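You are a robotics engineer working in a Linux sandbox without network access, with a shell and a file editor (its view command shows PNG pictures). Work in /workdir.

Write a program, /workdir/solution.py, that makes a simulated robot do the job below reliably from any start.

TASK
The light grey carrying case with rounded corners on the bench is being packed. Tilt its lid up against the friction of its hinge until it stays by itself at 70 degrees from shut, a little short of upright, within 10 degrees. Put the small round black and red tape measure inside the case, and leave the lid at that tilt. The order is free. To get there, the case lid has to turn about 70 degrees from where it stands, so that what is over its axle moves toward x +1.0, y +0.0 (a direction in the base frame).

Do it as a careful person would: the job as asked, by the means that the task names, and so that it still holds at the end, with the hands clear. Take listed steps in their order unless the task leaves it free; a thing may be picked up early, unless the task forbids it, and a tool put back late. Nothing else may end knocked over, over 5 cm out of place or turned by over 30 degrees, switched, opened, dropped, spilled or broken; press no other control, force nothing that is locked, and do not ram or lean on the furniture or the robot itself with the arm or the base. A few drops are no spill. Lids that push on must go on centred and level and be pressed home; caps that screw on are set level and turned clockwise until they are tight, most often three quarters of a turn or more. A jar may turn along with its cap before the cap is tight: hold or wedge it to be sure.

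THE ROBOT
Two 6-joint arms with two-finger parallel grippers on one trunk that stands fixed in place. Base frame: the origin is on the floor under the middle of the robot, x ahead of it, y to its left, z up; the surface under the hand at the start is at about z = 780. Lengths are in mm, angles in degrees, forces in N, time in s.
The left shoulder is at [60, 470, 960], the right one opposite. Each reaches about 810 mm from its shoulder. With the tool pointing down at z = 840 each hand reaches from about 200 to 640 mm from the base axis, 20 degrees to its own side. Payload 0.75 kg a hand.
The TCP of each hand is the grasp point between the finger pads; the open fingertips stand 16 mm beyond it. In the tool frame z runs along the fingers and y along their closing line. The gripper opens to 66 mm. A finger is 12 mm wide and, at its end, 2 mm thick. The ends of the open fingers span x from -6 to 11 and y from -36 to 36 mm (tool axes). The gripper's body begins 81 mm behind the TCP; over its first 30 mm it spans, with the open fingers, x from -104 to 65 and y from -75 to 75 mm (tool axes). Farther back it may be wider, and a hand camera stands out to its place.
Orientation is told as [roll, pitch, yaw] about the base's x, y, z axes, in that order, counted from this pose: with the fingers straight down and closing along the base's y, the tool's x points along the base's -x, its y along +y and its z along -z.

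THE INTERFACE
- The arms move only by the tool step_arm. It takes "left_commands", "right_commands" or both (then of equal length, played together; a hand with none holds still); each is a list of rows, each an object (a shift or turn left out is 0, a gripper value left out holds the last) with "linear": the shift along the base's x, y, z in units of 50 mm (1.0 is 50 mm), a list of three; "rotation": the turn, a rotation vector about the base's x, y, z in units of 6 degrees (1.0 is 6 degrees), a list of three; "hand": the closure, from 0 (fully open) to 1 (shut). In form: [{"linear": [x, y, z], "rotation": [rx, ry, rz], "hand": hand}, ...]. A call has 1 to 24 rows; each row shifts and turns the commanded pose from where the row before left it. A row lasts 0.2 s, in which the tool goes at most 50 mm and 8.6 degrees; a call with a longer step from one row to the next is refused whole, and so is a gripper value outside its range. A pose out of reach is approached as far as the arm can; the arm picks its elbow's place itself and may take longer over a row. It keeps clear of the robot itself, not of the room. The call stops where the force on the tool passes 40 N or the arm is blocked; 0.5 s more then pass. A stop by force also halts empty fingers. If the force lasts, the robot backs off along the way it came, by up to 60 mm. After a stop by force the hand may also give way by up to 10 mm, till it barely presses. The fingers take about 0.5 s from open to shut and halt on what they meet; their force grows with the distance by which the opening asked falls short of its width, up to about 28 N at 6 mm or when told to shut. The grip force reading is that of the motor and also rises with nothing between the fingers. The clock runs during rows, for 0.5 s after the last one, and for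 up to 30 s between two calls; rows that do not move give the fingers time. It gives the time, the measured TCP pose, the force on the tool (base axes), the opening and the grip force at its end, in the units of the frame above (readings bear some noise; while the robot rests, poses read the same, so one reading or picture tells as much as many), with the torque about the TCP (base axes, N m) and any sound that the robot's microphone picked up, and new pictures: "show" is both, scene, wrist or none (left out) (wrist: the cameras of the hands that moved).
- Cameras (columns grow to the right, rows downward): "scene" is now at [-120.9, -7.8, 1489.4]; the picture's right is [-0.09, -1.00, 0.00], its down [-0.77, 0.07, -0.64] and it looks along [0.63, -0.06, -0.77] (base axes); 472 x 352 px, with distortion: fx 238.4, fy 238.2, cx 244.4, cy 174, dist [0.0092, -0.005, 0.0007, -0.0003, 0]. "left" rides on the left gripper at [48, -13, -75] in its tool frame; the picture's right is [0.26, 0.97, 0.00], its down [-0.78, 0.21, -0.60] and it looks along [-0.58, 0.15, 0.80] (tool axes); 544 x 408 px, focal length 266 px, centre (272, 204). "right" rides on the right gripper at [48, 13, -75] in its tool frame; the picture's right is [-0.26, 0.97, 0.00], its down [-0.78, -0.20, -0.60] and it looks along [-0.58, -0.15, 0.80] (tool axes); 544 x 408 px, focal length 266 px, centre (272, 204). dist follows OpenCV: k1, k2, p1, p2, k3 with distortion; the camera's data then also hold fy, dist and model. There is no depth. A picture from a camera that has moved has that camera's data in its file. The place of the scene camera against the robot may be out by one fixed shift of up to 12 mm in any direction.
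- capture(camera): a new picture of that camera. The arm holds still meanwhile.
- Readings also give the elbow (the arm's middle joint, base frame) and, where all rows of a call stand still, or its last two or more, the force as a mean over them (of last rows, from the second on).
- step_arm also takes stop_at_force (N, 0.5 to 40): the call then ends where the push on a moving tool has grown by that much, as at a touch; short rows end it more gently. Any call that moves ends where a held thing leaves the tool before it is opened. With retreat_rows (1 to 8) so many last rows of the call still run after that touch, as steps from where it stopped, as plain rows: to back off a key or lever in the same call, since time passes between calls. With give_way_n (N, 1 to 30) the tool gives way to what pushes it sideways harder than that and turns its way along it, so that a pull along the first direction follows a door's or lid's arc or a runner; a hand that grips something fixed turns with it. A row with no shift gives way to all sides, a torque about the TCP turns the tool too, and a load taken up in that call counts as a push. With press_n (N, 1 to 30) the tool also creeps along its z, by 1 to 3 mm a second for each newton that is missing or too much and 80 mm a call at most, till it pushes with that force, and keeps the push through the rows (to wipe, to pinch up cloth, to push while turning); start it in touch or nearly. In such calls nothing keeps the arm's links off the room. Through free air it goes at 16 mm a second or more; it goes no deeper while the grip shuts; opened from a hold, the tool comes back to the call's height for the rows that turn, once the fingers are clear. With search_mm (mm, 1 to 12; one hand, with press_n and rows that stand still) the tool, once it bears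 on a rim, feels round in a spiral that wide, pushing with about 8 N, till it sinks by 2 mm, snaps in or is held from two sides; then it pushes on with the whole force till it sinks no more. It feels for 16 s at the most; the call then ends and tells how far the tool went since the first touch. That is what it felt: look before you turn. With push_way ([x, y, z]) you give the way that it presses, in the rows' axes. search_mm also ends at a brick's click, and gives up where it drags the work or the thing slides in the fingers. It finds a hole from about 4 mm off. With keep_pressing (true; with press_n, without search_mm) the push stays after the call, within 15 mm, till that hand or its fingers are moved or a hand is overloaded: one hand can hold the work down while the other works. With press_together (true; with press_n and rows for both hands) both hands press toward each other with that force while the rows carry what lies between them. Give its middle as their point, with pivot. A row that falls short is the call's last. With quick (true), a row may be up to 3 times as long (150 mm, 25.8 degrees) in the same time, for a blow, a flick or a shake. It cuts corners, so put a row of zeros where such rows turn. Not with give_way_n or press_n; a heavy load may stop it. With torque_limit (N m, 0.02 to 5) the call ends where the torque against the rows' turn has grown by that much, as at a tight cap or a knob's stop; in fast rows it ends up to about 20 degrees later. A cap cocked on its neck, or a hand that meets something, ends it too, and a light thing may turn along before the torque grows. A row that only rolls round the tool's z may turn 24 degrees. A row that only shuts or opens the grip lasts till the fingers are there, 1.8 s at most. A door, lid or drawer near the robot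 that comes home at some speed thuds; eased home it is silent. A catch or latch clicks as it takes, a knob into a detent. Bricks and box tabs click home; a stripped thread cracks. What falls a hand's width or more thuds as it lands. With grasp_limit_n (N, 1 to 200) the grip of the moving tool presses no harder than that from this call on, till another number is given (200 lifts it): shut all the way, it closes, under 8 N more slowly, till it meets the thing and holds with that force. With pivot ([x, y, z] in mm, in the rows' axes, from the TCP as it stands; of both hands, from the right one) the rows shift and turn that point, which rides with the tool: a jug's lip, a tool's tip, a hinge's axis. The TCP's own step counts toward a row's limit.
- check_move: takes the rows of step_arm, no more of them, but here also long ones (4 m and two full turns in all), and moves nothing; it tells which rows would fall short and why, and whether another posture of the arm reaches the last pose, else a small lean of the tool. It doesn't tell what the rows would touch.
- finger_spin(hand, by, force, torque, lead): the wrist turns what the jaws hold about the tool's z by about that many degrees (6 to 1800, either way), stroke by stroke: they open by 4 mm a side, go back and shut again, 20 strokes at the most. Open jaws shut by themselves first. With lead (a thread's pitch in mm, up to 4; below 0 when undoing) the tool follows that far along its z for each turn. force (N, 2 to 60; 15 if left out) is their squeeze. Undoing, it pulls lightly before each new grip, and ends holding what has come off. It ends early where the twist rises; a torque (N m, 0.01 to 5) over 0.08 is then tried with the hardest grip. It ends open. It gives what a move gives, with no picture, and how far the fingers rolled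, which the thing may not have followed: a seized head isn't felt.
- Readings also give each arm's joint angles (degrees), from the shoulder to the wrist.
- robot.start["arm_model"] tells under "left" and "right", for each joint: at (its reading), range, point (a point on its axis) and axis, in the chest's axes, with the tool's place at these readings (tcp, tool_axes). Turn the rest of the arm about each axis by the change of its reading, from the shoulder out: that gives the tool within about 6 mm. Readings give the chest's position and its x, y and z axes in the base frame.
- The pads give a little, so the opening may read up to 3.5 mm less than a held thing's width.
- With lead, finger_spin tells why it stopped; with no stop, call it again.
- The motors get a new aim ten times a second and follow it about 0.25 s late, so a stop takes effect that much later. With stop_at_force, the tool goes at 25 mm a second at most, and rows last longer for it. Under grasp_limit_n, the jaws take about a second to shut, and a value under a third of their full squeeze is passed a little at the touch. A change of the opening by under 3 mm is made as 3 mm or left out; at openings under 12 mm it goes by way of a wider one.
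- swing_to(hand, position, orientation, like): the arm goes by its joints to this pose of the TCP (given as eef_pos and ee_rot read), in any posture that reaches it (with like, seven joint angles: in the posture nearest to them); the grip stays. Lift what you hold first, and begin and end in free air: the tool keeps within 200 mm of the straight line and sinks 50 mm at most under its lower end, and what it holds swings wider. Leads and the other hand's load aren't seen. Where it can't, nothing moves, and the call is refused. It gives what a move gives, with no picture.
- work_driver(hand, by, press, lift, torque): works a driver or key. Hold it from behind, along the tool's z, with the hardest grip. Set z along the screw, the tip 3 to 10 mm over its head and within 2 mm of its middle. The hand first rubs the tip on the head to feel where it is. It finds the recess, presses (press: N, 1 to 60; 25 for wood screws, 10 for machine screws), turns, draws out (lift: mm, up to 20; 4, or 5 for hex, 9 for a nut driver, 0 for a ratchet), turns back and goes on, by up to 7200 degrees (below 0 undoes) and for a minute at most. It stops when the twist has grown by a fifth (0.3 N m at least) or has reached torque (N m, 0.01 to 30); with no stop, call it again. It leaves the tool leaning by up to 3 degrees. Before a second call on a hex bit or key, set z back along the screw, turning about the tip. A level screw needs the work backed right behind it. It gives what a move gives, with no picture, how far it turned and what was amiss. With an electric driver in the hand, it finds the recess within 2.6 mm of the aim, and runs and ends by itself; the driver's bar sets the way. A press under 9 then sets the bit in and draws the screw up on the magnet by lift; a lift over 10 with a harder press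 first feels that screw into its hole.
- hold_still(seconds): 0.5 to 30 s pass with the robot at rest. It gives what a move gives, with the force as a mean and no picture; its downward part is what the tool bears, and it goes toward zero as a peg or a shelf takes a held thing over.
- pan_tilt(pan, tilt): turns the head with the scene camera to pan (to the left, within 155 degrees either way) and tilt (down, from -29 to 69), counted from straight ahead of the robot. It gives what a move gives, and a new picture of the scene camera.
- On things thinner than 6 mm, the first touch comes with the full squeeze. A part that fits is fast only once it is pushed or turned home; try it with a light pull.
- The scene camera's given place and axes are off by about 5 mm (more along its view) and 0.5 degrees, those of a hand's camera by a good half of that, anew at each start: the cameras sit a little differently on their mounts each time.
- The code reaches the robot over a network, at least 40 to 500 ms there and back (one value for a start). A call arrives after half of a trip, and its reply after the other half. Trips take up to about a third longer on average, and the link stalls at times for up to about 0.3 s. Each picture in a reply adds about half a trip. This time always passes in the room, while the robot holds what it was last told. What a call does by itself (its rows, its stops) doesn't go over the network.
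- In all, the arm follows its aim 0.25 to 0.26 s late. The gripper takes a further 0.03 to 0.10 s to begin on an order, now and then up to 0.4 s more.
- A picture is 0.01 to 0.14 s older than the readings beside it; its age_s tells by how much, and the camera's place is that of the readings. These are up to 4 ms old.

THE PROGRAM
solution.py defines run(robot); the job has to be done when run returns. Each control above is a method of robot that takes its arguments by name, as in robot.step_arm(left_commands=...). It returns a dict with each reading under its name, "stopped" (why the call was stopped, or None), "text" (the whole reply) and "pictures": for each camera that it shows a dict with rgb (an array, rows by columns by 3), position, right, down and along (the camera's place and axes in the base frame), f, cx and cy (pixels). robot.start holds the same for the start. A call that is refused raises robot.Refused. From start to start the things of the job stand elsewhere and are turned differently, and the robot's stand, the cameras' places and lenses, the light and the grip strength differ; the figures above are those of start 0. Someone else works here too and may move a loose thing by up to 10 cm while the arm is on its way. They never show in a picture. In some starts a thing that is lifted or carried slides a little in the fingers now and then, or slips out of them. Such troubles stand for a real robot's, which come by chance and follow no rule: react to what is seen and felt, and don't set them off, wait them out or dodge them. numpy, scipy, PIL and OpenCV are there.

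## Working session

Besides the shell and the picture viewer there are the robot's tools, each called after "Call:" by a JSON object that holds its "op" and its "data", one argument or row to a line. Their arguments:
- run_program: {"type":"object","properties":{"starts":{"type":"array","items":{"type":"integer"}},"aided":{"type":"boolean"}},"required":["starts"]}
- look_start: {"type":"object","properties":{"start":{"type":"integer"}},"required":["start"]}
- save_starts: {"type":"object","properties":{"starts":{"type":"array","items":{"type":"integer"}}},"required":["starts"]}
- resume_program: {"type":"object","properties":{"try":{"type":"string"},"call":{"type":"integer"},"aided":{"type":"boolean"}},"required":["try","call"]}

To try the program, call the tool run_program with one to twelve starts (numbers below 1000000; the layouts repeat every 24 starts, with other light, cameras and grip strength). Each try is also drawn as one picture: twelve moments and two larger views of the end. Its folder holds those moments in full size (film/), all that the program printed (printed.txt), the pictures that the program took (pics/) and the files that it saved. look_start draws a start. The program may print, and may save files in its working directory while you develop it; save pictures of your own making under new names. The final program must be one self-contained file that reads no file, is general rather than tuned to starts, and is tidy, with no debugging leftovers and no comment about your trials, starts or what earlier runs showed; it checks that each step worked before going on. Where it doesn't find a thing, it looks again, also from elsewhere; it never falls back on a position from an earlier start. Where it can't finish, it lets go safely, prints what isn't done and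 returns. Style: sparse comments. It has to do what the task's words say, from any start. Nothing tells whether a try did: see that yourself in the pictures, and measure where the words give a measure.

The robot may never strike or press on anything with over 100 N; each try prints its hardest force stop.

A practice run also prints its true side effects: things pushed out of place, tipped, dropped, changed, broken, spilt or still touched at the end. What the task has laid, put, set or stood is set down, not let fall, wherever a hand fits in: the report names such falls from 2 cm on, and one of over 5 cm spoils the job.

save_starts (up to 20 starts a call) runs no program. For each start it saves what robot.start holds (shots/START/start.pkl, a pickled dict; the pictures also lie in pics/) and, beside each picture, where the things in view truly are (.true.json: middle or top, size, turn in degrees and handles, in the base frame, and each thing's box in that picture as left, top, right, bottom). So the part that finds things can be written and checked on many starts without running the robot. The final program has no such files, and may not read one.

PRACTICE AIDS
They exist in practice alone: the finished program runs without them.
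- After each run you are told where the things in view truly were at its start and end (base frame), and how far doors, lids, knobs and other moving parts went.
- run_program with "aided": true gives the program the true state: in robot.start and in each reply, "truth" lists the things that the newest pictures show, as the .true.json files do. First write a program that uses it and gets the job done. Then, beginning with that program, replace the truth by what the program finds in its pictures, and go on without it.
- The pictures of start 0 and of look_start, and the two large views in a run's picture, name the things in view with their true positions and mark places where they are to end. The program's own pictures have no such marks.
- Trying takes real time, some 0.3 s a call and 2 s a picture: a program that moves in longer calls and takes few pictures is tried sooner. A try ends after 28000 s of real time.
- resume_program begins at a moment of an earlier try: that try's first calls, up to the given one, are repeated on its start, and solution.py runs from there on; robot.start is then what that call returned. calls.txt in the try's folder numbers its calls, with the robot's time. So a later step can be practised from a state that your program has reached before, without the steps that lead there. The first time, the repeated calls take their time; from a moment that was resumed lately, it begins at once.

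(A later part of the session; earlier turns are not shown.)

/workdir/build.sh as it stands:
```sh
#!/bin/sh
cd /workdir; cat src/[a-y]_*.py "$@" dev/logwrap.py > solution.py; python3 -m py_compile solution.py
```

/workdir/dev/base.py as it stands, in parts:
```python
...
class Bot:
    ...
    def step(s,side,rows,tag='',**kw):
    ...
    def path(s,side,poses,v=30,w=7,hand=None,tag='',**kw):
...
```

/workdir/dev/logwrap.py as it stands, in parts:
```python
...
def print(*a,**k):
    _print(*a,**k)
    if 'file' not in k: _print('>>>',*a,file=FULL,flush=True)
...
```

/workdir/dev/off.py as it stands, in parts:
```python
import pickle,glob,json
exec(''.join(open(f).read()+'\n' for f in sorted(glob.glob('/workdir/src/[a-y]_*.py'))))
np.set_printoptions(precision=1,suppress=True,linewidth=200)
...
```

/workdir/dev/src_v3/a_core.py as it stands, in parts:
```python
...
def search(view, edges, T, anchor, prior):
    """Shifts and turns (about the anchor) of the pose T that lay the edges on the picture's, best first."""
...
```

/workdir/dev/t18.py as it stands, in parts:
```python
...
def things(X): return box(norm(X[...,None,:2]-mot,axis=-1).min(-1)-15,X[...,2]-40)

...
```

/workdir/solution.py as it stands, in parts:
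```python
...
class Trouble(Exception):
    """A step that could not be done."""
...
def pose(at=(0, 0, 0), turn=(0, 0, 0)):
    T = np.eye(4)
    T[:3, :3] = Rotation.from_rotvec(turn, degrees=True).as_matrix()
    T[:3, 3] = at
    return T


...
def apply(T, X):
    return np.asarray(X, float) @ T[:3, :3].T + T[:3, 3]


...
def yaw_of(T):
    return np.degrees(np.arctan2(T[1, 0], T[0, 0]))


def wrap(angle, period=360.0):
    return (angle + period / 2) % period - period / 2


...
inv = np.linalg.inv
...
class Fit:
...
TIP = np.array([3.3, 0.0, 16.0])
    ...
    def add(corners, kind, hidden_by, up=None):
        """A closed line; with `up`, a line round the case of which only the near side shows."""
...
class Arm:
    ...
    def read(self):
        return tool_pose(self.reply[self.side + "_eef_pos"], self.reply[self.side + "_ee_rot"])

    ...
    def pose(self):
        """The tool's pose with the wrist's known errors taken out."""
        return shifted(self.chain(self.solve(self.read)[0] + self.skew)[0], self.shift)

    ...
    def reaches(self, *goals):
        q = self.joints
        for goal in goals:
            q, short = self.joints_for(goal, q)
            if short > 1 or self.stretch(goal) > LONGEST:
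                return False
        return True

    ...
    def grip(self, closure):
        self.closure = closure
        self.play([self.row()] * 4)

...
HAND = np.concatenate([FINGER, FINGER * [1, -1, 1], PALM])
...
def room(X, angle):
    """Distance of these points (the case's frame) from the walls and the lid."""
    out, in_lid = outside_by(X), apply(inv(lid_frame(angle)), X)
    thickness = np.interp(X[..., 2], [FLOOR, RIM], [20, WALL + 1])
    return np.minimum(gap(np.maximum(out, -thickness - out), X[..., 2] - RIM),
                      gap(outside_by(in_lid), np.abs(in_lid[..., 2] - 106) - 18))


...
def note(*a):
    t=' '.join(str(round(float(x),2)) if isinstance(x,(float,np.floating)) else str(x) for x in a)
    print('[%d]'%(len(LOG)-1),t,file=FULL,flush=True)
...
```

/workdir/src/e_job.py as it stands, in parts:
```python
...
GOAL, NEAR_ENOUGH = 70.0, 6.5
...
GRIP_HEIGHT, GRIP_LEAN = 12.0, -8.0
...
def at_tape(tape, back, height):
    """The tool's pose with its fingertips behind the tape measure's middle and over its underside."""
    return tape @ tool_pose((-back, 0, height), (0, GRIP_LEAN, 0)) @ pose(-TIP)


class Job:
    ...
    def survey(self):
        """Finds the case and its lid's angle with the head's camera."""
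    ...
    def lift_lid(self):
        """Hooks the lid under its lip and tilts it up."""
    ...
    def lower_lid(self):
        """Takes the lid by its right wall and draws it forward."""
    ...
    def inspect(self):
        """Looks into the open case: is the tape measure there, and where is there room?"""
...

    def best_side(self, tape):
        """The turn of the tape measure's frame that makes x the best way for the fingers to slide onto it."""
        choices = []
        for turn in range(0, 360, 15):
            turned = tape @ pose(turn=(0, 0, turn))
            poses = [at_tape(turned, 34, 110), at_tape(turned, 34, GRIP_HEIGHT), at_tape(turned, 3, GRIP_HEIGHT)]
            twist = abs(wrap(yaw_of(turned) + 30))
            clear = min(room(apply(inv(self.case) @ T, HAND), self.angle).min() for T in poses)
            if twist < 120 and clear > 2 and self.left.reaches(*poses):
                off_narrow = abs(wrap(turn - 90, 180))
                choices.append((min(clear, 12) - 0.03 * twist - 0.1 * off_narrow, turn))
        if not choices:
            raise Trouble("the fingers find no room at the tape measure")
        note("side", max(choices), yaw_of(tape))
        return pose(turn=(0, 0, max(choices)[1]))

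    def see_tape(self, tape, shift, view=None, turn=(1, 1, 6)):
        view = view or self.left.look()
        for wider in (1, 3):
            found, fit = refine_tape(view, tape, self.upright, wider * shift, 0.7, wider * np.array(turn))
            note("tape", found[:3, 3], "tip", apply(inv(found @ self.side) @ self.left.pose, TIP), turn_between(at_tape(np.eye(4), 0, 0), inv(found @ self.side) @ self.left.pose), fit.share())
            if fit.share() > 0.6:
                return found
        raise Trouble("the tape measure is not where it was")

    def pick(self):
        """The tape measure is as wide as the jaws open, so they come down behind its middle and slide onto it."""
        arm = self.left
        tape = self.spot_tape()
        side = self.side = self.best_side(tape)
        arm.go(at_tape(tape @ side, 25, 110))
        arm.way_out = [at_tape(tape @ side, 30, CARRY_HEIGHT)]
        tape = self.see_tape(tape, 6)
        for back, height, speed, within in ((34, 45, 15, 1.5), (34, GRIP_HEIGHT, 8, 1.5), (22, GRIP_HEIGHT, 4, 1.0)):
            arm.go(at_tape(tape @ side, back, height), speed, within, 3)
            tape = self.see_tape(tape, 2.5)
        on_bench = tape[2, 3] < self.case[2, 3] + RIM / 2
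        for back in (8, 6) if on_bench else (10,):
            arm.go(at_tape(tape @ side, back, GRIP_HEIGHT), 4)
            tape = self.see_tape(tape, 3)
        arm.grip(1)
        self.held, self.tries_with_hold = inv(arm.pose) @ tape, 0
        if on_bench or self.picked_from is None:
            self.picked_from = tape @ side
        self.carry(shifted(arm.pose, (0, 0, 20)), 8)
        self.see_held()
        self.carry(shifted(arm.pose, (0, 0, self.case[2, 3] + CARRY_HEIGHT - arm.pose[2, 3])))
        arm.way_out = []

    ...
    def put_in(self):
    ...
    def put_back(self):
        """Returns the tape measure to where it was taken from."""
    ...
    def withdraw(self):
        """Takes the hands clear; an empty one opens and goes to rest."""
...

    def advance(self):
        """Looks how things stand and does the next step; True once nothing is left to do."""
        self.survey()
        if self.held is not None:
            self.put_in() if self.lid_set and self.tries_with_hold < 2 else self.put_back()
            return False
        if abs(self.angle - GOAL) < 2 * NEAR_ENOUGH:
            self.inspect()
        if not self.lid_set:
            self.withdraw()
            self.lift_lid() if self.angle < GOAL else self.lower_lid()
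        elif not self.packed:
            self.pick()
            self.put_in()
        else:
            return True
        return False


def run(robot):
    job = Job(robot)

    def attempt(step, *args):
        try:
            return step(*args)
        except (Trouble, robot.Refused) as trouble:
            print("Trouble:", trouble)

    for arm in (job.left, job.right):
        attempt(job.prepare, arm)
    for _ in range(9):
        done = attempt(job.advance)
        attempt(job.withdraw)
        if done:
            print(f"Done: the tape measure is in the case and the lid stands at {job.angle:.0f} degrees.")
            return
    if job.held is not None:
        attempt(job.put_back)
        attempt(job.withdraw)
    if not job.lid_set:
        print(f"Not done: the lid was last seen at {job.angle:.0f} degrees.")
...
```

View /workdir/dev/v.png

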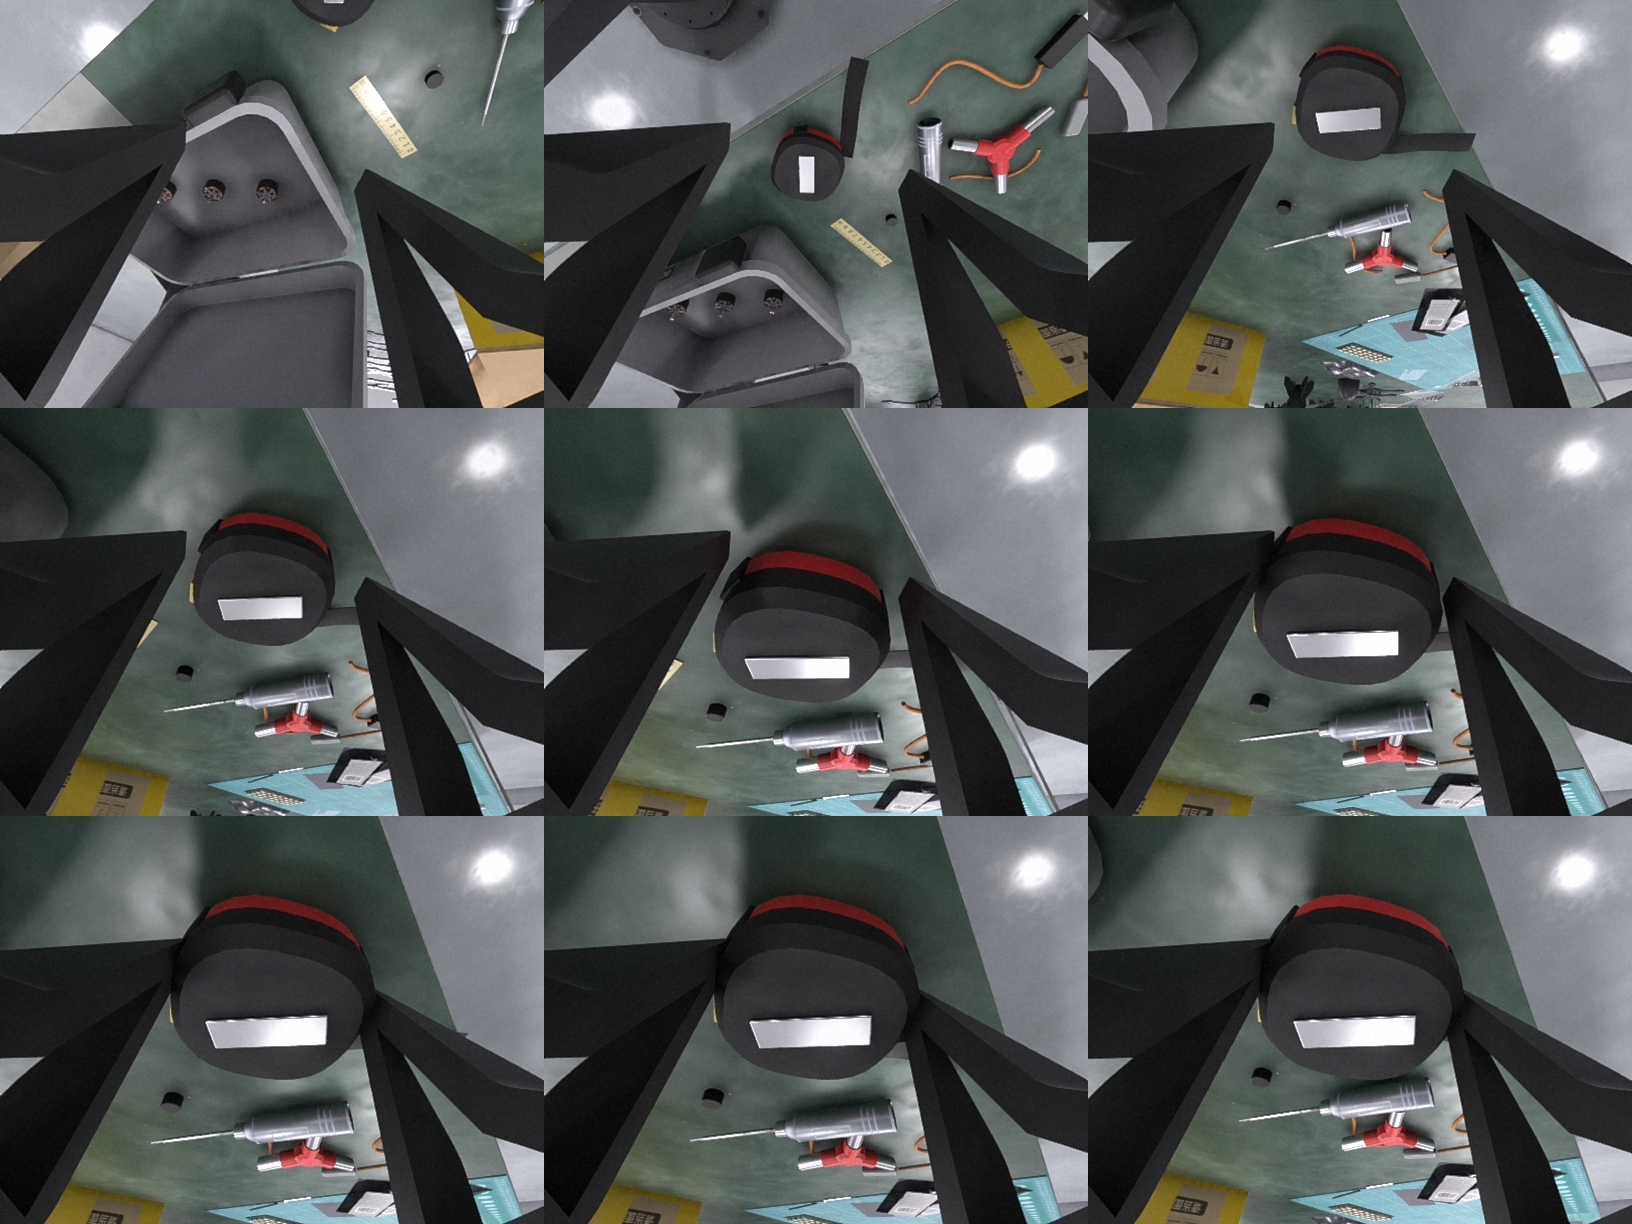

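```bash
cd /workdir && python3 - <<'E'
import pickle,glob,os
import numpy as np
for run in sorted(glob.glob('runs/0*_start4')+glob.glob('runs/0*_start19')+glob.glob('runs/0*_start17')+glob.glob('runs/0*_start21')+glob.glob('runs/0*_start11')):
    if not os.path.exists(run+'/log.pkl'): continue
    try: L=pickle.load(open(run+'/log.pkl','rb'))
    except Exception as e: print(run,e); continue
    last=None;out=[]
    for i,(c,r) in enumerate(L):
        for t in r.get('truth') or []:
            if t['name']=='battery strap':
                k=str(t.get('corners') or t.get('centre'))
                if k!=last: out.append((i,r.get('left_ee_rot'),[c[:2] for c in t['corners']][1:3],t.get('top_z')))
                last=k
    print(run)
    for o in out: print('   ',o)
E
python3 - <<'E'
import pickle
L=pickle.load(open('/workdir/runs/030_start4/log.pkl','rb'))
for t in L[7][1]['truth']: print(t)
E
```

```text
runs/012_start11
    (0, [0.5, 0.3, 0.0], [[431.0, 227.0], [356.0, 279.0]], 783.0)
runs/012_start4
    (0, [0.5, 0.2, 0.0], [[381.0, 227.0], [307.0, 279.0]], 783.0)
runs/013_start11
    (0, [0.5, 0.3, 0.0], [[431.0, 227.0], [356.0, 279.0]], 783.0)
runs/013_start4
    (0, [0.5, 0.2, 0.0], [[381.0, 227.0], [307.0, 279.0]], 783.0)
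    (46, [3.1, -5.2, -58.8], [[381.0, 227.0], [307.0, 279.0]], 783.0)
    (49, [3.0, -4.7, -58.8], [[381.0, 227.0], [307.0, 279.0]], 783.0)
runs/014_start4
    (0, [0.5, 0.2, 0.0], [[381.0, 227.0], [307.0, 279.0]], 783.0)
    (46, [3.1, -5.2, -58.8], [[381.0, 227.0], [307.0, 279.0]], 783.0)
    (49, [3.0, -4.7, -58.8], [[381.0, 227.0], [307.0, 279.0]], 783.0)
runs/015_start4
    (0, [0.5, 0.2, 0.0], [[381.0, 227.0], [307.0, 279.0]], 783.0)
    (46, [3.1, -5.2, -58.8], [[381.0, 227.0], [307.0, 279.0]], 783.0)
    (49, [3.0, -4.7, -58.8], [[381.0, 227.0], [307.0, 279.0]], 783.0)
runs/016_start4
    (0, [0.5, 0.2, 0.0], [[381.0, 227.0], [307.0, 279.0]], 783.0)
    (46, [3.1, -5.2, -58.8], [[381.0, 227.0], [307.0, 279.0]], 783.0)
    (49, [3.0, -4.7, -58.8], [[381.0, 227.0], [307.0, 279.0]], 783.0)
runs/017_start11
    (0, [0.5, 0.3, 0.0], [[431.0, 227.0], [356.0, 279.0]], 783.0)
runs/017_start17
    (0, [0.1, 0.3, 0.1], [[381.0, 227.0], [306.0, 279.0]], 783.0)
runs/017_start4
    (0, [0.5, 0.2, 0.0], [[381.0, 227.0], [307.0, 279.0]], 783.0)
    (50, [3.2, -5.2, -58.9], [[381.0, 227.0], [307.0, 279.0]], 783.0)
    (54, [3.5, -4.4, -58.5], [[382.0, 228.0], [306.0, 279.0]], 783.0)
    (55, [3.4, -3.7, -58.5], [[382.0, 228.0], [306.0, 279.0]], 783.0)
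runs/018_start19
    (0, [0.6, 0.3, 0.0], [[381.0, 227.0], [306.0, 279.0]], 783.0)
runs/018_start21
    (0, [0.6, 0.2, 0.0], [[381.0, 227.0], [306.0, 279.0]], 783.0)
runs/025_start21
    (0, [0.6, 0.2, 0.0], [[381.0, 227.0], [306.0, 279.0]], 783.0)
runs/025_start4
    (0, [0.5, 0.2, 0.0], [[381.0, 227.0], [307.0, 279.0]], 783.0)
    (46, [3.0, -5.4, -58.7], [[381.0, 227.0], [307.0, 279.0]], 783.0)
    (48, [2.8, -4.6, -58.1], [[382.0, 227.0], [306.0, 279.0]], 783.0)
runs/028_start4
    (0, [3.3, 1.1, -17.6], [[382.0, 227.0], [306.0, 279.0]], 783.0)
runs/030_start4
    (0, [-1.1, -0.7, -14.6], [[381.0, 227.0], [307.0, 279.0]], 783.0)
    (19, [3.1, -11.4, 31.8], [[382.0, 226.0], [310.0, 282.0]], 783.0)
    (21, [3.0, -11.4, 32.8], [[384.0, 224.0], [327.0, 295.0]], 785.0)
    (24, [3.2, -11.3, 33.0], [[384.0, 225.0], [331.0, 299.0]], 783.0)
{'name': 'case lid', 'centre': [596.0, -39.0, 982.0], 'handles': [[540.0, -38.0, 1082.0]], 'moves': 'turns', 'axis': [0.02, 1.0, 0.0], 'pivot': [608.0, -39.0, 868.0], 'now': 70.7, 'shut_open': [0.0, 105.0]}
{'name': 'tape measure', 'centre': [359.0, 186.0, 796.0], 'size': [68.0, 66.0, 31.0], 'yaw': 129.0, 'tilt': 1, 'foot_top_z': [780.0, 812.0]}
{'name': 'grey carrying case', 'top': [497.0, -38.0, 786.0], 'size': [160.0, 260.0], 'yaw': -1.0}
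{'name': 'battery strap', 'centre': [338.0, 246.0, 781.0], 'corners': [[371.0, 215.0, 780.0], [381.0, 227.0, 781.0], [307.0, 279.0, 781.0], [296.0, 267.0, 779.0]], 'top_z': 783.0, 'own_corners': [[381.0, 227.0, 781.0], [307.0, 279.0, 781.0], [296.0, 267.0, 779.0], [371.0, 215.0, 780.0]], 'lies_open': 1.0}
{'name': 'silver hex driver', 'centre': [462.0, 284.0, 790.0], 'size': [170.0, 19.0, 19.0], 'yaw': -14.0, 'tilt': 0, 'foot_top_z': [780.0, 799.0]}
{'name': 'receiver lead', 'centre': [365.0, 352.0, 782.0], 'corners': [[356.0, 296.0, 782.0], [393.0, 391.0, 783.0], [381.0, 400.0, 784.0], [343.0, 328.0, 782.0]], 'top_z': 784.0}
{'name': 'rubber bung', 'centre': [479.0, 232.0, 784.0], 'size': [14.0, 14.0, 9.0], 'yaw': 180.0, 'tilt': 0, 'foot_top_z': [780.0, 789.0]}
{'name': 'three-way socket wrench', 'centre': [439.0, 366.0, 788.0], 'size': [81.0, 93.0, 15.0], 'yaw': 112.0, 'tilt': 3, 'foot_top_z': [777.0, 799.0]}
{'name': 'receiver module', 'centre': [371.0, 418.0, 784.0], 'size': [39.0, 16.0, 9.0], 'yaw': 120.0, 'tilt': 0, 'foot_top_z': [780.0, 789.0]}
{'name': 'servo lead', 'centre': [474.0, 353.0, 782.0], 'corners': [[456.0, 308.0, 782.0], [479.0, 387.0, 782.0], [468.0, 395.0, 782.0], [456.0, 308.0, 782.0]], 'top_z': 782.0}
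{'name': 'short ruler', 'centre': [504.0, 184.0, 781.0], 'size': [110.0, 18.0, 2.0], 'yaw': -166.0, 'tilt': 0, 'foot_top_z': [780.0, 782.0]}
{'name': 'regulator lead', 'centre': [370.0, 457.0, 782.0], 'corners': [[429.0, 433.0, 784.0], [429.0, 433.0, 784.0], [355.0, 509.0, 782.0], [342.0, 466.0, 782.0]], 'top_z': 784.0}
{'name': 'voltage regulator', 'centre': [447.0, 426.0, 784.0], 'size': [36.0, 14.0, 8.0], 'yaw': 160.0, 'tilt': 0, 'foot_top_z': [780.0, 788.0]}
{'name': 'brushless motor', 'centre': [528.0, 22.0, 803.0], 'size': [30.0, 29.0, 34.0], 'yaw': 95.0, 'tilt': 0, 'foot_top_z': [786.0, 820.0]}
{'name': 'grey carrying case', 'centre': [487.0, -37.0, 824.0], 'size': [231.0, 309.0, 88.0], 'yaw': -1.0, 'tilt': 0, 'foot_top_z': [780.0, 868.0]}
{'name': 'brushless motor', 'centre': [497.0, -48.0, 803.0], 'size': [30.0, 29.0, 34.0], 'yaw': 55.0, 'tilt': 0, 'foot_top_z': [786.0, 820.0]}
```

```bash
cd /workdir && for r in 023_start20 024_start20 025_start18 025_start20 025_start21 025_start24 025_start3 025_start4 026_start20 028_start4 029_start0 029_start7; do echo == $r; grep -E "side|tape \[" runs/$r/full.txt | sed 's/tape \[[^]]*\] //' | awk '{print}' | cut -c1-70 | grep -v "tip \[-[23][0-9]" | head -14 ; done
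```

```text
== 023_start20
[48] tip [-13.   -0.2  11.4] [ 0.  -0.   1.6] 0.8
[50] tip [-12.6  -0.4  11.7] [-0.2  0.1  2.5] 0.84
[65] tip [-10.8   4.2  11.8] [  0.   -0.1 -20.4] 0.79
[67] tip [-10.7   4.2  11.6] [  0.1  -0.2 -20.2] 0.83
[81] tip [-15.6  15.7  11.8] [  0.1  -0.1 -44.9] 0.88
[83] tip [-7.7  8.3 10.5] [  0.1  -0.2 -45.4] 0.9
[85] tip [-7.9  8.3 11.4] [  0.2  -0.1 -44.8] 0.94
[92] tip [-10.3  32.9  49.9] [ -0.2   0.8 -70.7] 0.8
[94] tip [-12.8  32.2  12. ] [ -0.1   0.6 -70.5] 0.75
[97] tip [-7.  20.9 11.6] [  0.2  -0.1 -69.8] 0.79
[99] tip [-3.9 10.5 12.2] [  0.1  -0.6 -68.5] 0.74
[101] tip [-3.8  9.9 11.1] [  0.1  -0.1 -68.4] 0.77
[106] tip [-10.7  32.9  52.6] [  0.6   0.4 -69.4] 0.81
[108] tip [-0.3 34.2 47.6] [ -0.9   0.4 -90.4] 0.76
== 024_start20
[31] tip [-14.3   0.3  11.5] [-0.   0.  -1.2] 0.82
[58] tip [-14.3   0.1  11.3] [-0.   0.1 -0.6] 0.88
[96] tip [-12.9  -0.5  10.3] [ 0.3 -0.2  2. ] 0.91
[125] tip [-13.2  -0.8   9.6] [ 0.1 -0.3  3.2] 0.86
[163] tip [-13.3  -0.4  10.8] [0.2 0.2 1.6] 0.87
[203] tip [-13.7   0.3  10.9] [ 0.   0.6 -1.6] 0.91
[245] tip [-13.9  -0.1  11.5] [0.3 0.5 0.3] 0.9
== 025_start18
[43] tip [-13.7  -0.6  10.5] [-0.2 -0.4  0.4] 0.81
[45] tip [-12.2  -0.9  11.5] [-0.1 -0.   3.6] 0.75
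[48] tip [-12.1  -0.8  11.8] [ 0.2 -0.1  3.9] 0.85
[51] tip [-13.   -0.9  13.1] [-0.6  2.   3.5] 0.95
[53] tip [-12.9  -0.8  12.9] [-0.2  1.8  3.9] 0.91
[56] tip [-15.6  -2.2  15. ] [-0.1  1.4  7.4] 0.92
== 025_start20
[47] tip [-14.1   0.2  11.9] [ 0.   0.2 -0.8] 0.84
[49] tip [-14.4   0.2  12.4] [ 0.2  0.3 -0.9] 0.83
[52] tip [-13.1  -0.4  11.2] [-0.1 -0.5 -0.1] 0.73
[55] tip [-14.   -0.6  12.4] [-0.5  1.2  1.4] 0.88
[57] tip [-14.2  -0.7  12.7] [-0.6  1.4  1.7] 0.85
[60] tip [-14.7  -0.7  13.3] [-1.   2.   1.8] 0.81
== 025_start21
[50] tip [-10.2  -0.2  10.3] [-0.3  0.1 -0. ] 0.91
[52] tip [-11.7  -0.1  11.2] [-0.2 -1.5 -0.2] 0.8
[55] tip [-10.6  -0.1  10.8] [-0.3 -2.3 -0.4] 0.87
[58] tip [-10.3  -0.   10.8] [-0.2 -2.6 -0.4] 0.81
[60] tip [-10.1  -0.   10.7] [-0.2 -2.7 -0.4] 0.7
[64] tip [-10.2  -0.1  10.6] [-0.1 -2.7 -0.6] 0.93
== 025_start24
[51] tip [-13.1   0.5  12.7] [-0.2  0.2 -2.6] 0.96
[53] tip [-12.6   0.5  13.2] [-0.1  0.1 -3. ] 0.98
[56] tip [-12.6   0.6  13.2] [-0.1  0.2 -3. ] 0.92
[59] tip [-14.8   1.9  14. ] [-0.6 -0.7 -7.6] 0.94
[61] tip [-15.2   2.2  14.7] [-0.4 -0.5 -7.6] 0.95
[65] tip [-15.    2.1  14.4] [-0.4 -0.6 -7.4] 0.93
== 025_start3
[50] tip [-14.2   0.3  10.2] [-0.3 -0.3 -1.1] 0.81
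[52] tip [-14.    0.1  12.9] [ 0.2 -0.2 -0.6] 0.83
[55] tip [-14.    0.2  13.1] [-0.   0.3 -1.1] 0.74
[58] tip [-14.    0.2  13.4] [-0.2  0.1 -1.2] 0.73
[60] tip [-14.1   0.2  13.4] [ 0.  -0.2 -0.6] 0.77
[63] tip [-13.9   0.2  13.2] [ 0.3 -0.4 -0.7] 0.81
== 025_start4
[47] tip [-14.   -0.1  11.6] [-0.  -0.4 -0.1] 0.86
[49] tip [-13.8  -0.1  11.8] [ 0.1  0.5 -0. ] 0.85
[52] tip [-14.   -0.1  12. ] [ 0.2  1.2 -0.1] 0.73
[55] tip [-13.7  -0.2  11.8] [-0.2  0.4  0.1] 0.95
== 026_start20
[19] tip [-11.6  -0.9  12.4] [-0.4  0.   4.8] 0.8
[21] tip [-11.4  -0.9  12.2] [0.1 0.3 5.1] 0.83
[24] tip [-11.3  -0.8  12.4] [0.6 0.4 6. ] 0.78
[27] tip [-8.8 -1.2 12.4] [0.8 4.  7.3] 0.63
[29] tip [-12.7  -2.   15. ] [2.6 6.9 8.7] 0.62
[33] tip [-13.   -3.5  15.7] [ 0.7  8.3 11.7] 0.65
== 028_start4
[11] side (np.float64(10.532939475529794), 270) 11.1
[25] tip [-10.9  -0.2  10.6] [-0.  -0.5  0.3] 0.91
[28] tip [-10.8  -0.3  10.7] [-0.1 -0.2  0.6] 0.89
[31] tip [-10.6  -0.3  10.6] [-0.4 -0.4  0.3] 0.98
[33] tip [-10.6  -0.2  10.7] [-0.  -0.3  0.3] 0.85
[37] tip [-10.7  -0.4  10.7] [-0.4 -0.4  0.8] 0.92
== 029_start0
== 029_start7
```

```bash
cd /workdir && cp -r src dev/src_v4 && python3 - <<'E'
p='src/e_job.py'
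s=open(p).read()
old=s[s.index('    def best_side(self, tape):'):s.index('    def see_tape(')]
new='''    def best_side(self, tape):
        """The turn of the tape measure's frame that makes x the best way for the fingers to slide onto it.

        They hold best across its narrow side. As they nudge it, they head for the case rather than the loose things.
        """
        choices = []
        for turn in range(0, 360, 15):
            turned = tape @ pose(turn=(0, 0, turn))
            poses = [at_tape(turned, 34, 110), at_tape(turned, 34, GRIP_HEIGHT), at_tape(turned, 3, GRIP_HEIGHT)]
            twist, off_narrow = wrap(yaw_of(turned) - yaw_of(self.case) + 55), wrap(turn - 90, 180)
            clear = min(room(apply(inv(self.case) @ T, HAND), self.angle).min() for T in poses)
            if abs(twist) < 135 and clear > 2 and self.left.reaches(*poses):
                choices.append((min(clear, 12) - (twist ** 2 + off_narrow ** 2) / 900, turn))
        if not choices:
            raise Trouble("the fingers find no room at the tape measure")
        note("side", max(choices), yaw_of(tape))
        return pose(turn=(0, 0, max(choices)[1]))

'''
s=s.replace(old,new)
s=s.replace('''            tape = self.see_tape(tape, 3)
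        arm.grip(1)
''','''            tape = self.see_tape(tape, 3)
            if apply(inv(tape @ side) @ arm.pose, TIP)[0] > -11.5:
                break
        arm.grip(1)
''')
open(p,'w').write(s)
E
./build.sh; grep -n "def best_side" -A22 solution.py | head -30
```

```text
1009:    def best_side(self, tape):
1010-        """The turn of the tape measure's frame that makes x the best way for the fingers to slide onto it.
1011-
1012-        They hold best across its narrow side. As they nudge it, they head for the case rather than the loose things.
1013-        """
1014-        choices = []
1015-        for turn in range(0, 360, 15):
1016-            turned = tape @ pose(turn=(0, 0, turn))
1017-            poses = [at_tape(turned, 34, 110), at_tape(turned, 34, GRIP_HEIGHT), at_tape(turned, 3, GRIP_HEIGHT)]
1018-            twist, off_narrow = wrap(yaw_of(turned) - yaw_of(self.case) + 55), wrap(turn - 90, 180)
1019-            clear = min(room(apply(inv(self.case) @ T, HAND), self.angle).min() for T in poses)
1020-            if abs(twist) < 135 and clear > 2 and self.left.reaches(*poses):
1021-                choices.append((min(clear, 12) - (twist ** 2 + off_narrow ** 2) / 900, turn))
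1022-        if not choices:
1023-            raise Trouble("the fingers find no room at the tape measure")
1024-        note("side", max(choices), yaw_of(tape))
1025-        return pose(turn=(0, 0, max(choices)[1]))
1026-
1027-    def see_tape(self, tape, shift, view=None, turn=(1, 1, 6)):
1028-        view = view or self.left.look()
1029-        for wider in (1, 3):
1030-            found, fit = refine_tape(view, tape, self.upright, wider * shift, 0.7, wider * np.array(turn))
1031-            note("tape", found[:3, 3], "tip", apply(inv(found @ self.side) @ self.left.pose, TIP), turn_between(at_tape(np.eye(4), 0, 0), inv(found @ self.side) @ self.left.pose), fit.share())
```

Call:
{"op": "run_program", "data": {
  "starts": [28,43,41,35,29,38,32,30],
  "aided": true
}}

```text
start 28: the program ran to its end; ended at 159 s after 76 calls; force stops 0; side effects: none; picture: runs/031_start28/film.png
truly, at the start (base frame, mm): case lid middle [492.0, -40.0, 894.0], turned to -0.0 degrees (shut 0.0, open 105.0); tape measure middle [359.0, 186.0, 796.0], turned 129.0 degrees; battery strap middle [338.0, 246.0, 781.0], its own corners [[381.0, 227.0, 781.0], [306.0, 279.0, 781.0], [296.0, 267.0, 779.0], [371.0, 215.0, 780.0]], 100% lying open
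truly, at the end (base frame, mm): case lid middle [595.0, -40.0, 982.0], turned to 71.2 degrees (shut 0.0, open 105.0); tape measure middle [462.0, 30.0, 801.0], turned -141.0 degrees; grey carrying case top [495.0, -39.0, 786.0], turned 0.0 degrees; receiver module middle [370.0, 418.0, 784.0], turned 120.0 degrees; regulator lead middle [370.0, 458.0, 782.0]; three-way socket wrench middle [439.0, 366.0, 788.0], turned 112.0 degrees; silver hex driver middle [462.0, 285.0, 790.0], turned -14.0 degrees; battery strap middle [338.0, 246.0, 781.0], its own corners [[381.0, 227.0, 781.0], [307.0, 279.0, 781.0], [296.0, 267.0, 779.0], [371.0, 215.0, 781.0]], 100% lying open; antistatic bag middle [460.0, 547.0, 788.0], turned 180.0 degrees; antistatic bag middle [431.0, 590.0, 786.0], turned 180.0 degrees
truly, parts that move: case lid turns from 0 (shut) to 105 (open) degrees: -0 at the start, -0 to 71.2 on the way, 71.2 at the end
Done: the tape measure is in the case and the lid stands at 72 degrees.

start 43: the program ran to its end; ended at 150 s after 72 calls; force stops 0; side effects: none; picture: runs/031_start43/film.png
truly, at the start (base frame, mm): case lid middle [492.0, -40.0, 894.0], turned to -0.0 degrees (shut 0.0, open 105.0); tape measure middle [343.0, 191.0, 795.0], turned -44.0 degrees; regulator lead middle [370.0, 458.0, 782.0]; receiver module middle [370.0, 418.0, 784.0], turned 120.0 degrees; receiver lead middle [364.0, 352.0, 782.0]; voltage regulator middle [447.0, 426.0, 784.0], turned 160.0 degrees; antistatic bag middle [460.0, 547.0, 788.0], turned 180.0 degrees; three-way socket wrench middle [439.0, 366.0, 788.0], turned 112.0 degrees; antistatic bag middle [431.0, 590.0, 786.0], turned 180.0 degrees; grey carrying case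 middle [483.0, -40.0, 824.0], turned 0.0 degrees; silver hex driver middle [462.0, 285.0, 790.0], turned -14.0 degrees
truly, at the end (base frame, mm): case lid middle [595.0, -39.0, 981.0], turned to 69.4 degrees (shut 0.0, open 105.0); tape measure middle [469.0, 13.0, 801.0], turned 43.0 degrees; grey carrying case top [498.0, -37.0, 786.0], turned -1.0 degrees; receiver module middle [370.0, 418.0, 784.0], turned 120.0 degrees; receiver lead middle [364.0, 352.0, 782.0]; regulator lead middle [370.0, 458.0, 782.0]; three-way socket wrench middle [439.0, 366.0, 788.0], turned 112.0 degrees; silver hex driver middle [462.0, 285.0, 790.0], turned -14.0 degrees; voltage regulator middle [447.0, 426.0, 784.0], turned 160.0 degrees; battery strap middle [338.0, 246.0, 781.0], its own corners [[381.0, 227.0, 781.0], [306.0, 279.0, 781.0], [296.0, 267.0, 779.0], [371.0, 215.0, 781.0]], 100% lying open; servo lead middle [473.0, 353.0, 782.0]; antistatic bag middle [460.0, 547.0, 788.0], turned 180.0 degrees; antistatic bag middle [431.0, 590.0, 786.0], turned 180.0 degrees; rubber bung middle [479.0, 232.0, 784.0], turned -180.0 degrees
truly, parts that move: case lid turns from 0 (shut) to 105 (open) degrees: -0 at the start, -0 to 69.5 on the way, 69.4 at the end
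Done: the tape measure is in the case and the lid stands at 70 degrees.

start 41: the program ran to its end; ended at 167 s after 78 calls; force stops 0; side effects: none; picture: runs/031_start41/film.png
truly, at the start (base frame, mm): case lid middle [492.0, -40.0, 894.0], turned to -0.0 degrees (shut 0.0, open 105.0); tape measure middle [364.0, 172.0, 795.0], turned 154.0 degrees; battery strap middle [338.0, 246.0, 781.0], its own corners [[381.0, 227.0, 781.0], [306.0, 279.0, 781.0], [296.0, 267.0, 779.0], [371.0, 215.0, 781.0]], 100% lying open
truly, at the end (base frame, mm): case lid middle [595.0, -39.0, 982.0], turned to 70.2 degrees (shut 0.0, open 105.0); tape measure middle [464.0, 27.0, 801.0], turned -120.0 degrees; grey carrying case top [497.0, -37.0, 786.0], turned -1.0 degrees; receiver module middle [370.0, 418.0, 784.0], turned 120.0 degrees; receiver lead middle [364.0, 352.0, 782.0]; regulator lead middle [370.0, 458.0, 782.0]; three-way socket wrench middle [439.0, 366.0, 788.0], turned 112.0 degrees; silver hex driver middle [462.0, 285.0, 790.0], turned -14.0 degrees; voltage regulator middle [447.0, 426.0, 784.0], turned 160.0 degrees; battery strap middle [338.0, 246.0, 781.0], its own corners [[381.0, 227.0, 781.0], [306.0, 279.0, 781.0], [296.0, 267.0, 779.0], [371.0, 215.0, 781.0]], 100% lying open; servo lead middle [473.0, 353.0, 782.0]; antistatic bag middle [460.0, 547.0, 788.0], turned 180.0 degrees; antistatic bag middle [431.0, 590.0, 786.0], turned 180.0 degrees
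truly, parts that move: case lid turns from 0 (shut) to 105 (open) degrees: -0 at the start, -0 to 70.3 on the way, 70.2 at the end
Done: the tape measure is in the case and the lid stands at 71 degrees.

start 35: the program ran to its end; ended at 183 s after 80 calls; force stops 0; side effects: none; picture: runs/031_start35/film.png
truly, at the start (base frame, mm): case lid middle [542.0, -40.0, 894.0], turned to -0.0 degrees (shut 0.0, open 105.0); tape measure middle [436.0, 166.0, 795.0], turned -92.0 degrees; battery strap middle [388.0, 246.0, 781.0], its own corners [[431.0, 227.0, 781.0], [356.0, 279.0, 781.0], [346.0, 267.0, 779.0], [421.0, 215.0, 781.0]], 100% lying open
truly, at the end (base frame, mm): case lid middle [646.0, -39.0, 982.0], turned to 69.5 degrees (shut 0.0, open 105.0); tape measure middle [519.0, 31.0, 801.0], turned -64.0 degrees; grey carrying case top [549.0, -36.0, 786.0], turned -2.0 degrees; receiver module middle [421.0, 418.0, 784.0], turned 120.0 degrees; receiver lead middle [415.0, 352.0, 782.0]; regulator lead middle [420.0, 457.0, 782.0]; battery strap middle [388.0, 246.0, 781.0], its own corners [[431.0, 227.0, 781.0], [356.0, 279.0, 781.0], [346.0, 267.0, 779.0], [421.0, 215.0, 781.0]], 100% lying open; silver hex driver middle [512.0, 284.0, 790.0], turned -14.0 degrees; three-way socket wrench middle [489.0, 366.0, 788.0], turned 112.0 degrees; voltage regulator middle [497.0, 426.0, 784.0], turned 160.0 degrees; antistatic bag middle [510.0, 546.0, 788.0], turned 180.0 degrees
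truly, parts that move: case lid turns from 0 (shut) to 105 (open) degrees: -0 at the start, -0 to 69.6 on the way, 69.5 at the end
Done: the tape measure is in the case and the lid stands at 70 degrees.

start 29: the program ran to its end; ended at 165 s after 77 calls; force stops 0; side effects: none; picture: runs/031_start29/film.png
truly, at the start (base frame, mm): case lid middle [492.0, -90.0, 894.0], turned to -0.0 degrees (shut 0.0, open 105.0); tape measure middle [382.0, 128.0, 795.0], turned 111.0 degrees; regulator lead middle [370.0, 407.0, 782.0]; receiver module middle [371.0, 368.0, 784.0], turned 120.0 degrees; antistatic bag middle [431.0, 540.0, 786.0], turned 180.0 degrees; antistatic bag middle [460.0, 497.0, 788.0], turned 180.0 degrees; voltage regulator middle [447.0, 376.0, 784.0], turned 160.0 degrees; grey carrying case middle [483.0, -90.0, 824.0], turned 0.0 degrees; receiver lead middle [365.0, 302.0, 782.0]
truly, at the end (base frame, mm): case lid middle [594.0, -90.0, 982.0], turned to 70.3 degrees (shut 0.0, open 105.0); tape measure middle [472.0, -22.0, 801.0], turned 45.0 degrees; grey carrying case top [496.0, -89.0, 786.0], turned -1.0 degrees; receiver module middle [371.0, 368.0, 784.0], turned 120.0 degrees; regulator lead middle [370.0, 407.0, 782.0]; receiver lead middle [365.0, 302.0, 782.0]; voltage regulator middle [447.0, 376.0, 784.0], turned 160.0 degrees; three-way socket wrench middle [439.0, 316.0, 788.0], turned 112.0 degrees; antistatic bag middle [460.0, 497.0, 788.0], turned 180.0 degrees; silver hex driver middle [462.0, 234.0, 790.0], turned -14.0 degrees; antistatic bag middle [431.0, 540.0, 786.0], turned 180.0 degrees; battery strap middle [338.0, 196.0, 781.0], its own corners [[381.0, 177.0, 781.0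], [306.0, 229.0, 781.0], [296.0, 217.0, 779.0], [371.0, 165.0, 781.0]], 100% lying open
truly, parts that move: case lid turns from 0 (shut) to 105 (open) degrees: -0 at the start, -0 to 70.3 on the way, 70.3 at the end
Done: the tape measure is in the case and the lid stands at 72 degrees.

start 38: the program ran to its end; ended at 153 s after 73 calls; force stops 0; side effects: none; picture: runs/031_start38/film.png
truly, at the start (base frame, mm): case lid middle [492.0, -40.0, 894.0], turned to -0.0 degrees (shut 0.0, open 105.0); tape measure middle [354.0, 175.0, 795.0], turned -63.0 degrees; battery strap middle [338.0, 246.0, 781.0], its own corners [[381.0, 227.0, 781.0], [306.0, 279.0, 781.0], [296.0, 267.0, 779.0], [371.0, 215.0, 781.0]], 100% lying open
truly, at the end (base frame, mm): case lid middle [597.0, -39.0, 982.0], turned to 71.6 degrees (shut 0.0, open 105.0); tape measure middle [466.0, 35.0, 801.0], turned -43.0 degrees; grey carrying case top [496.0, -39.0, 786.0], turned 0.0 degrees; receiver module middle [370.0, 418.0, 784.0], turned 120.0 degrees; receiver lead middle [364.0, 352.0, 782.0]; regulator lead middle [370.0, 458.0, 782.0]; three-way socket wrench middle [439.0, 366.0, 788.0], turned 112.0 degrees; silver hex driver middle [462.0, 285.0, 790.0], turned -14.0 degrees; voltage regulator middle [447.0, 426.0, 784.0], turned 160.0 degrees; battery strap middle [338.0, 246.0, 781.0], its own corners [[381.0, 227.0, 781.0], [306.0, 279.0, 781.0], [296.0, 267.0, 779.0], [371.0, 215.0, 781.0]], 100% lying open; antistatic bag middle [460.0, 547.0, 788.0], turned 180.0 degrees; antistatic bag middle [431.0, 590.0, 786.0], turned 180.0 degrees
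truly, parts that move: case lid turns from 0 (shut) to 105 (open) degrees: -0 at the start, -0 to 71.7 on the way, 71.6 at the end
Done: the tape measure is in the case and the lid stands at 72 degrees.

start 32: the program ran to its end; ended at 167 s after 75 calls; force stops 0; side effects: none; picture: runs/031_start32/film.png
truly, at the start (base frame, mm): case lid middle [492.0, -90.0, 894.0], turned to -0.0 degrees (shut 0.0, open 105.0); tape measure middle [375.0, 141.0, 796.0], turned 115.0 degrees; regulator lead middle [370.0, 407.0, 782.0]; receiver module middle [371.0, 368.0, 784.0], turned 120.0 degrees; antistatic bag middle [431.0, 540.0, 786.0], turned 180.0 degrees; antistatic bag middle [460.0, 497.0, 788.0], turned 180.0 degrees; grey carrying case middle [483.0, -90.0, 824.0], turned 0.0 degrees; voltage regulator middle [447.0, 376.0, 784.0], turned 160.0 degrees; receiver lead middle [365.0, 302.0, 782.0]
truly, at the end (base frame, mm): case lid middle [597.0, -89.0, 982.0], turned to 70.1 degrees (shut 0.0, open 105.0); tape measure middle [480.0, -17.0, 801.0], turned 47.0 degrees; grey carrying case top [499.0, -87.0, 786.0], turned -1.0 degrees; receiver module middle [371.0, 368.0, 784.0], turned 120.0 degrees; regulator lead middle [370.0, 407.0, 782.0]; receiver lead middle [365.0, 302.0, 782.0]; voltage regulator middle [447.0, 376.0, 784.0], turned 160.0 degrees; three-way socket wrench middle [439.0, 316.0, 788.0], turned 112.0 degrees; antistatic bag middle [460.0, 497.0, 788.0], turned 180.0 degrees; silver hex driver middle [462.0, 234.0, 790.0], turned -14.0 degrees; antistatic bag middle [431.0, 540.0, 786.0], turned 180.0 degrees; battery strap middle [338.0, 196.0, 781.0], its own corners [[381.0, 177.0, 781.0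], [307.0, 229.0, 781.0], [296.0, 217.0, 779.0], [371.0, 165.0, 781.0]], 100% lying open
truly, parts that move: case lid turns from 0 (shut) to 105 (open) degrees: -0 at the start, -0 to 70.2 on the way, 70.1 at the end
Done: the tape measure is in the case and the lid stands at 72 degrees.

start 30: the program ran to its end; ended at 153 s after 82 calls; force stops 0; side effects: none; picture: runs/031_start30/film.png
truly, at the start (base frame, mm): case lid middle [492.0, -90.0, 894.0], turned to -0.0 degrees (shut 0.0, open 105.0); tape measure middle [421.0, 126.0, 796.0], turned -76.0 degrees; regulator lead middle [370.0, 407.0, 782.0]; receiver module middle [371.0, 368.0, 784.0], turned 120.0 degrees; antistatic bag middle [431.0, 540.0, 786.0], turned 180.0 degrees; antistatic bag middle [460.0, 497.0, 788.0], turned 180.0 degrees; voltage regulator middle [447.0, 376.0, 784.0], turned 160.0 degrees; receiver lead middle [365.0, 302.0, 782.0]; grey carrying case middle [483.0, -90.0, 824.0], turned 0.0 degrees
truly, at the end (base frame, mm): case lid middle [599.0, -89.0, 982.0], turned to 71.5 degrees (shut 0.0, open 105.0); tape measure middle [473.0, -18.0, 801.0], turned -126.0 degrees; grey carrying case top [498.0, -87.0, 786.0], turned -1.0 degrees; receiver module middle [371.0, 368.0, 784.0], turned 120.0 degrees; regulator lead middle [370.0, 407.0, 782.0]; receiver lead middle [365.0, 302.0, 782.0]; three-way socket wrench middle [439.0, 316.0, 788.0], turned 112.0 degrees; antistatic bag middle [460.0, 497.0, 788.0], turned 180.0 degrees; antistatic bag middle [431.0, 540.0, 786.0], turned 180.0 degrees; silver hex driver middle [462.0, 234.0, 790.0], turned -14.0 degrees; battery strap middle [338.0, 196.0, 781.0], its own corners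 [[381.0, 177.0, 781.0], [306.0, 229.0, 781.0], [296.0, 217.0, 779.0], [371.0, 165.0, 781.0]], 100% lying open
truly, parts that move: case lid turns from 0 (shut) to 105 (open) degrees: -0 at the start, -0 to 71.5 on the way, 71.5 at the end
Done: the tape measure is in the case and the lid stands at 72 degrees.
```

```bash
cd /workdir && cat > dev/g.py <<'E'
import sys,re,glob
for d in sorted(glob.glob('/workdir/runs/'+sys.argv[1]+'*')):
    L=open(d+'/full.txt').read().split('\n')
    out=[];w=None
    for l in L:
        m=re.search(r'\] side \(np.float64\(([-\d.]+)[^,]*, (\d+)\) (\S+)',l)
        if m: out.append('\n  side %.1f turn %s yaw %s:'%(float(m[1]),m[2],m[3]))
        m=re.search(r' t \S+ l .* w (\S+) (\S+) q',l)
        if m: w=m[1]
        m=re.search(r'tape \[.*tip \[\s*(\S+)\s+(\S+)\s+(\S+)\s*\] \[\s*(\S+)\s+(\S+)\s+(\S+)\s*\] (\S+)',l)
        if m and float(m[1])>-20: out.append('e%.0f/p%.0f/w%s'%(-float(m[1]),float(m[5]),w))
        m=re.search(r'down \[(.*)\]',l)
        if m: out.append('down '+m[1].split()[-1])
        m=re.search(r'stays (\S+).*sticks (\S+)',l)
        if m: out.append('st %s/%s'%(m[1],m[2]))
        if l.startswith('>>>') and 'Done' not in l: out.append('\n  '+l)
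    print(d.split('/')[-1],' '.join(out))
E
python3 dev/g.py 031
```

```text
031_start28 
  side 7.9 turn 135 yaw 127.63: e11/p0/w66.0 e10/p0/w65.3 e11/p-0/w65.3 e11/p0/w65.3 e15/p1/w63.2 down -1.1 st 0.83/0.75
031_start29 
  side 8.6 turn 225 yaw 112.03: e11/p-0/w66.0 e11/p-0/w65.0 e11/p-0/w65.3 e11/p-0/w65.3 e11/p-0/w65.3 down 0.6 st 0.87/0.31
031_start30 
  side 7.9 turn 210 yaw 103.25: e12/p-1/w66.0 e12/p-0/w66.0 e12/p-0/w65.1 e12/p-0/w65.1 e12/p-0/w65.1 e14/p0/w63.2 down 0.8 st 0.76/0.35
031_start32 
  side 8.2 turn 225 yaw 115.4: e11/p-0/w66.1 e10/p-1/w65.0 e10/p-1/w65.0 e11/p-0/w65.0 e11/p-0/w65.0 down 0.8 st 0.78/0.35
031_start35 
  side 10.4 turn 240 yaw 87.14: e10/p0/w66.0 e10/p-0/w65.0 e10/p-0/w65.0 e9/p-1/w65.0 e11/p0/w65.0 down 0.4 st 0.94/0.42
031_start38 
  side 8.2 turn 225 yaw 116.95: e11/p0/w65.9 e10/p-1/w65.9 e10/p-0/w65.3 e11/p-0/w65.3 e11/p-1/w65.3 down 1.7 st 0.94/0.57
031_start41 
  side 10.0 turn 120 yaw 154.03: e11/p-0/w65.9 e10/p-1/w65.1 e10/p-1/w65.1 e10/p-2/w65.1 e10/p-1/w65.1 down 1.4 st 0.88/0.62
031_start43 
  side 8.6 turn 135 yaw 137.22: e11/p-0/w65.9 e10/p-6/w65.2 e10/p-7/w65.2 e10/p-7/w65.2 e11/p-6/w65.2 down 0.6 st 0.91/0.59
```

```bash
cd /workdir && python3 - <<'E'
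p='src/e_job.py'
s=open(p).read()
old=s[s.index('    def advance(self):'):]
new='''    def advance(self):
        """Looks how things stand and does the next step; True once nothing is left to do."""
        self.survey()
        if self.held is not None:
            if self.lid_set and self.tries_with_hold < 2:
                self.put_in()
            else:
                self.put_back()
            return False
        if abs(self.angle - GOAL) < 2 * NEAR_ENOUGH:
            self.inspect()
        if self.lid_set and self.packed:
            return True
        if self.lid_set:
            self.pick()
            self.put_in()
        else:
            self.withdraw()
            if self.angle < GOAL:
                self.lift_lid()
            else:
                self.lower_lid()
        return False


def run(robot):
    job = Job(robot)

    def attempt(step, *args):
        try:
            return step(*args)
        except (Trouble, robot.Refused) as trouble:
            print("Trouble:", trouble)

    for arm in (job.left, job.right):
        attempt(job.prepare, arm)
    for _ in range(9):
        done = attempt(job.advance)
        attempt(job.withdraw)
        if done:
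            print(f"Done: the tape measure is in the case and the lid stands at {job.angle:.0f} degrees.")
            return
    for _ in range(2):
        if job.held is not None:
            attempt(job.put_back)
            attempt(job.withdraw)
    if not job.lid_set:
        print(f"Not done: the lid was last seen at {job.angle:.0f} degrees.")
    if not job.packed:
        print("Not done: the tape measure", "was not seen in the case." if job.held is None else "is still in the hand.")
'''
s=s.replace(old,new)
open(p,'w').write(s)
E
cat > final.sh <<'E'
#!/bin/sh
cd /workdir; python3 - <<'P'
import glob,re
s='\n\n\n'.join(open(f).read().strip('\n') for f in sorted(glob.glob('src/[a-y]_*.py')))+'\n'
s=re.sub(r'^ *note\(.*\n','',s,flags=re.M).replace('side = self.side = ','side = ')
s=re.sub(r'\n{4,}','\n\n\n',s)
open('solution.py','w').write(s)
P
python3 -m py_compile solution.py
E
chmod +x final.sh; ./final.sh; wc solution.py; grep -n "note\|\.side\b" solution.py | grep -v "self.side\b.*\(reply\|pictures\|commands\|arm:\)" ; awk 'length>130{print FILENAME": "FNR": "length}' solution.py
python3 - <<'E'
import ast,re
src=open('/workdir/solution.py').read()
t=ast.parse(src)
names=set()
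for n in ast.walk(t):
    if isinstance(n,(ast.FunctionDef,ast.ClassDef)): names.add(n.name)
    elif isinstance(n,ast.Name) and isinstance(n.ctx,ast.Store): names.add(n.id)
    elif isinstance(n,ast.Attribute) and isinstance(n.ctx,ast.Store): names.add(n.attr)
for n in sorted(names):
    if len(re.findall(r'\b'+re.escape(n)+r'\b',src))<2: print('once',n)
for f in ast.walk(t):
    if isinstance(f,ast.FunctionDef):
        st={n.id for n in ast.walk(f) if isinstance(n,ast.Name) and isinstance(n.ctx,ast.Store)}|{a.arg for a in f.args.args}
        ld={n.id for n in ast.walk(f) if isinstance(n,ast.Name) and isinstance(n.ctx,ast.Load)}
        if st-ld-{'_','self'}: print(f.name,st-ld)
E
```

```text
 1190  6738 54873 solution.py
615:        return np.array(self.reply[self.side + "_joint angles"])[JOINTS]
619:        return self.reply[self.side + "_width"]
883:        if arm.calibrate(self.robot.start["pictures"][arm.side]):
887:            if arm.calibrate(self.robot.capture(camera=arm.side)["pictures"][arm.side]):
once run
```

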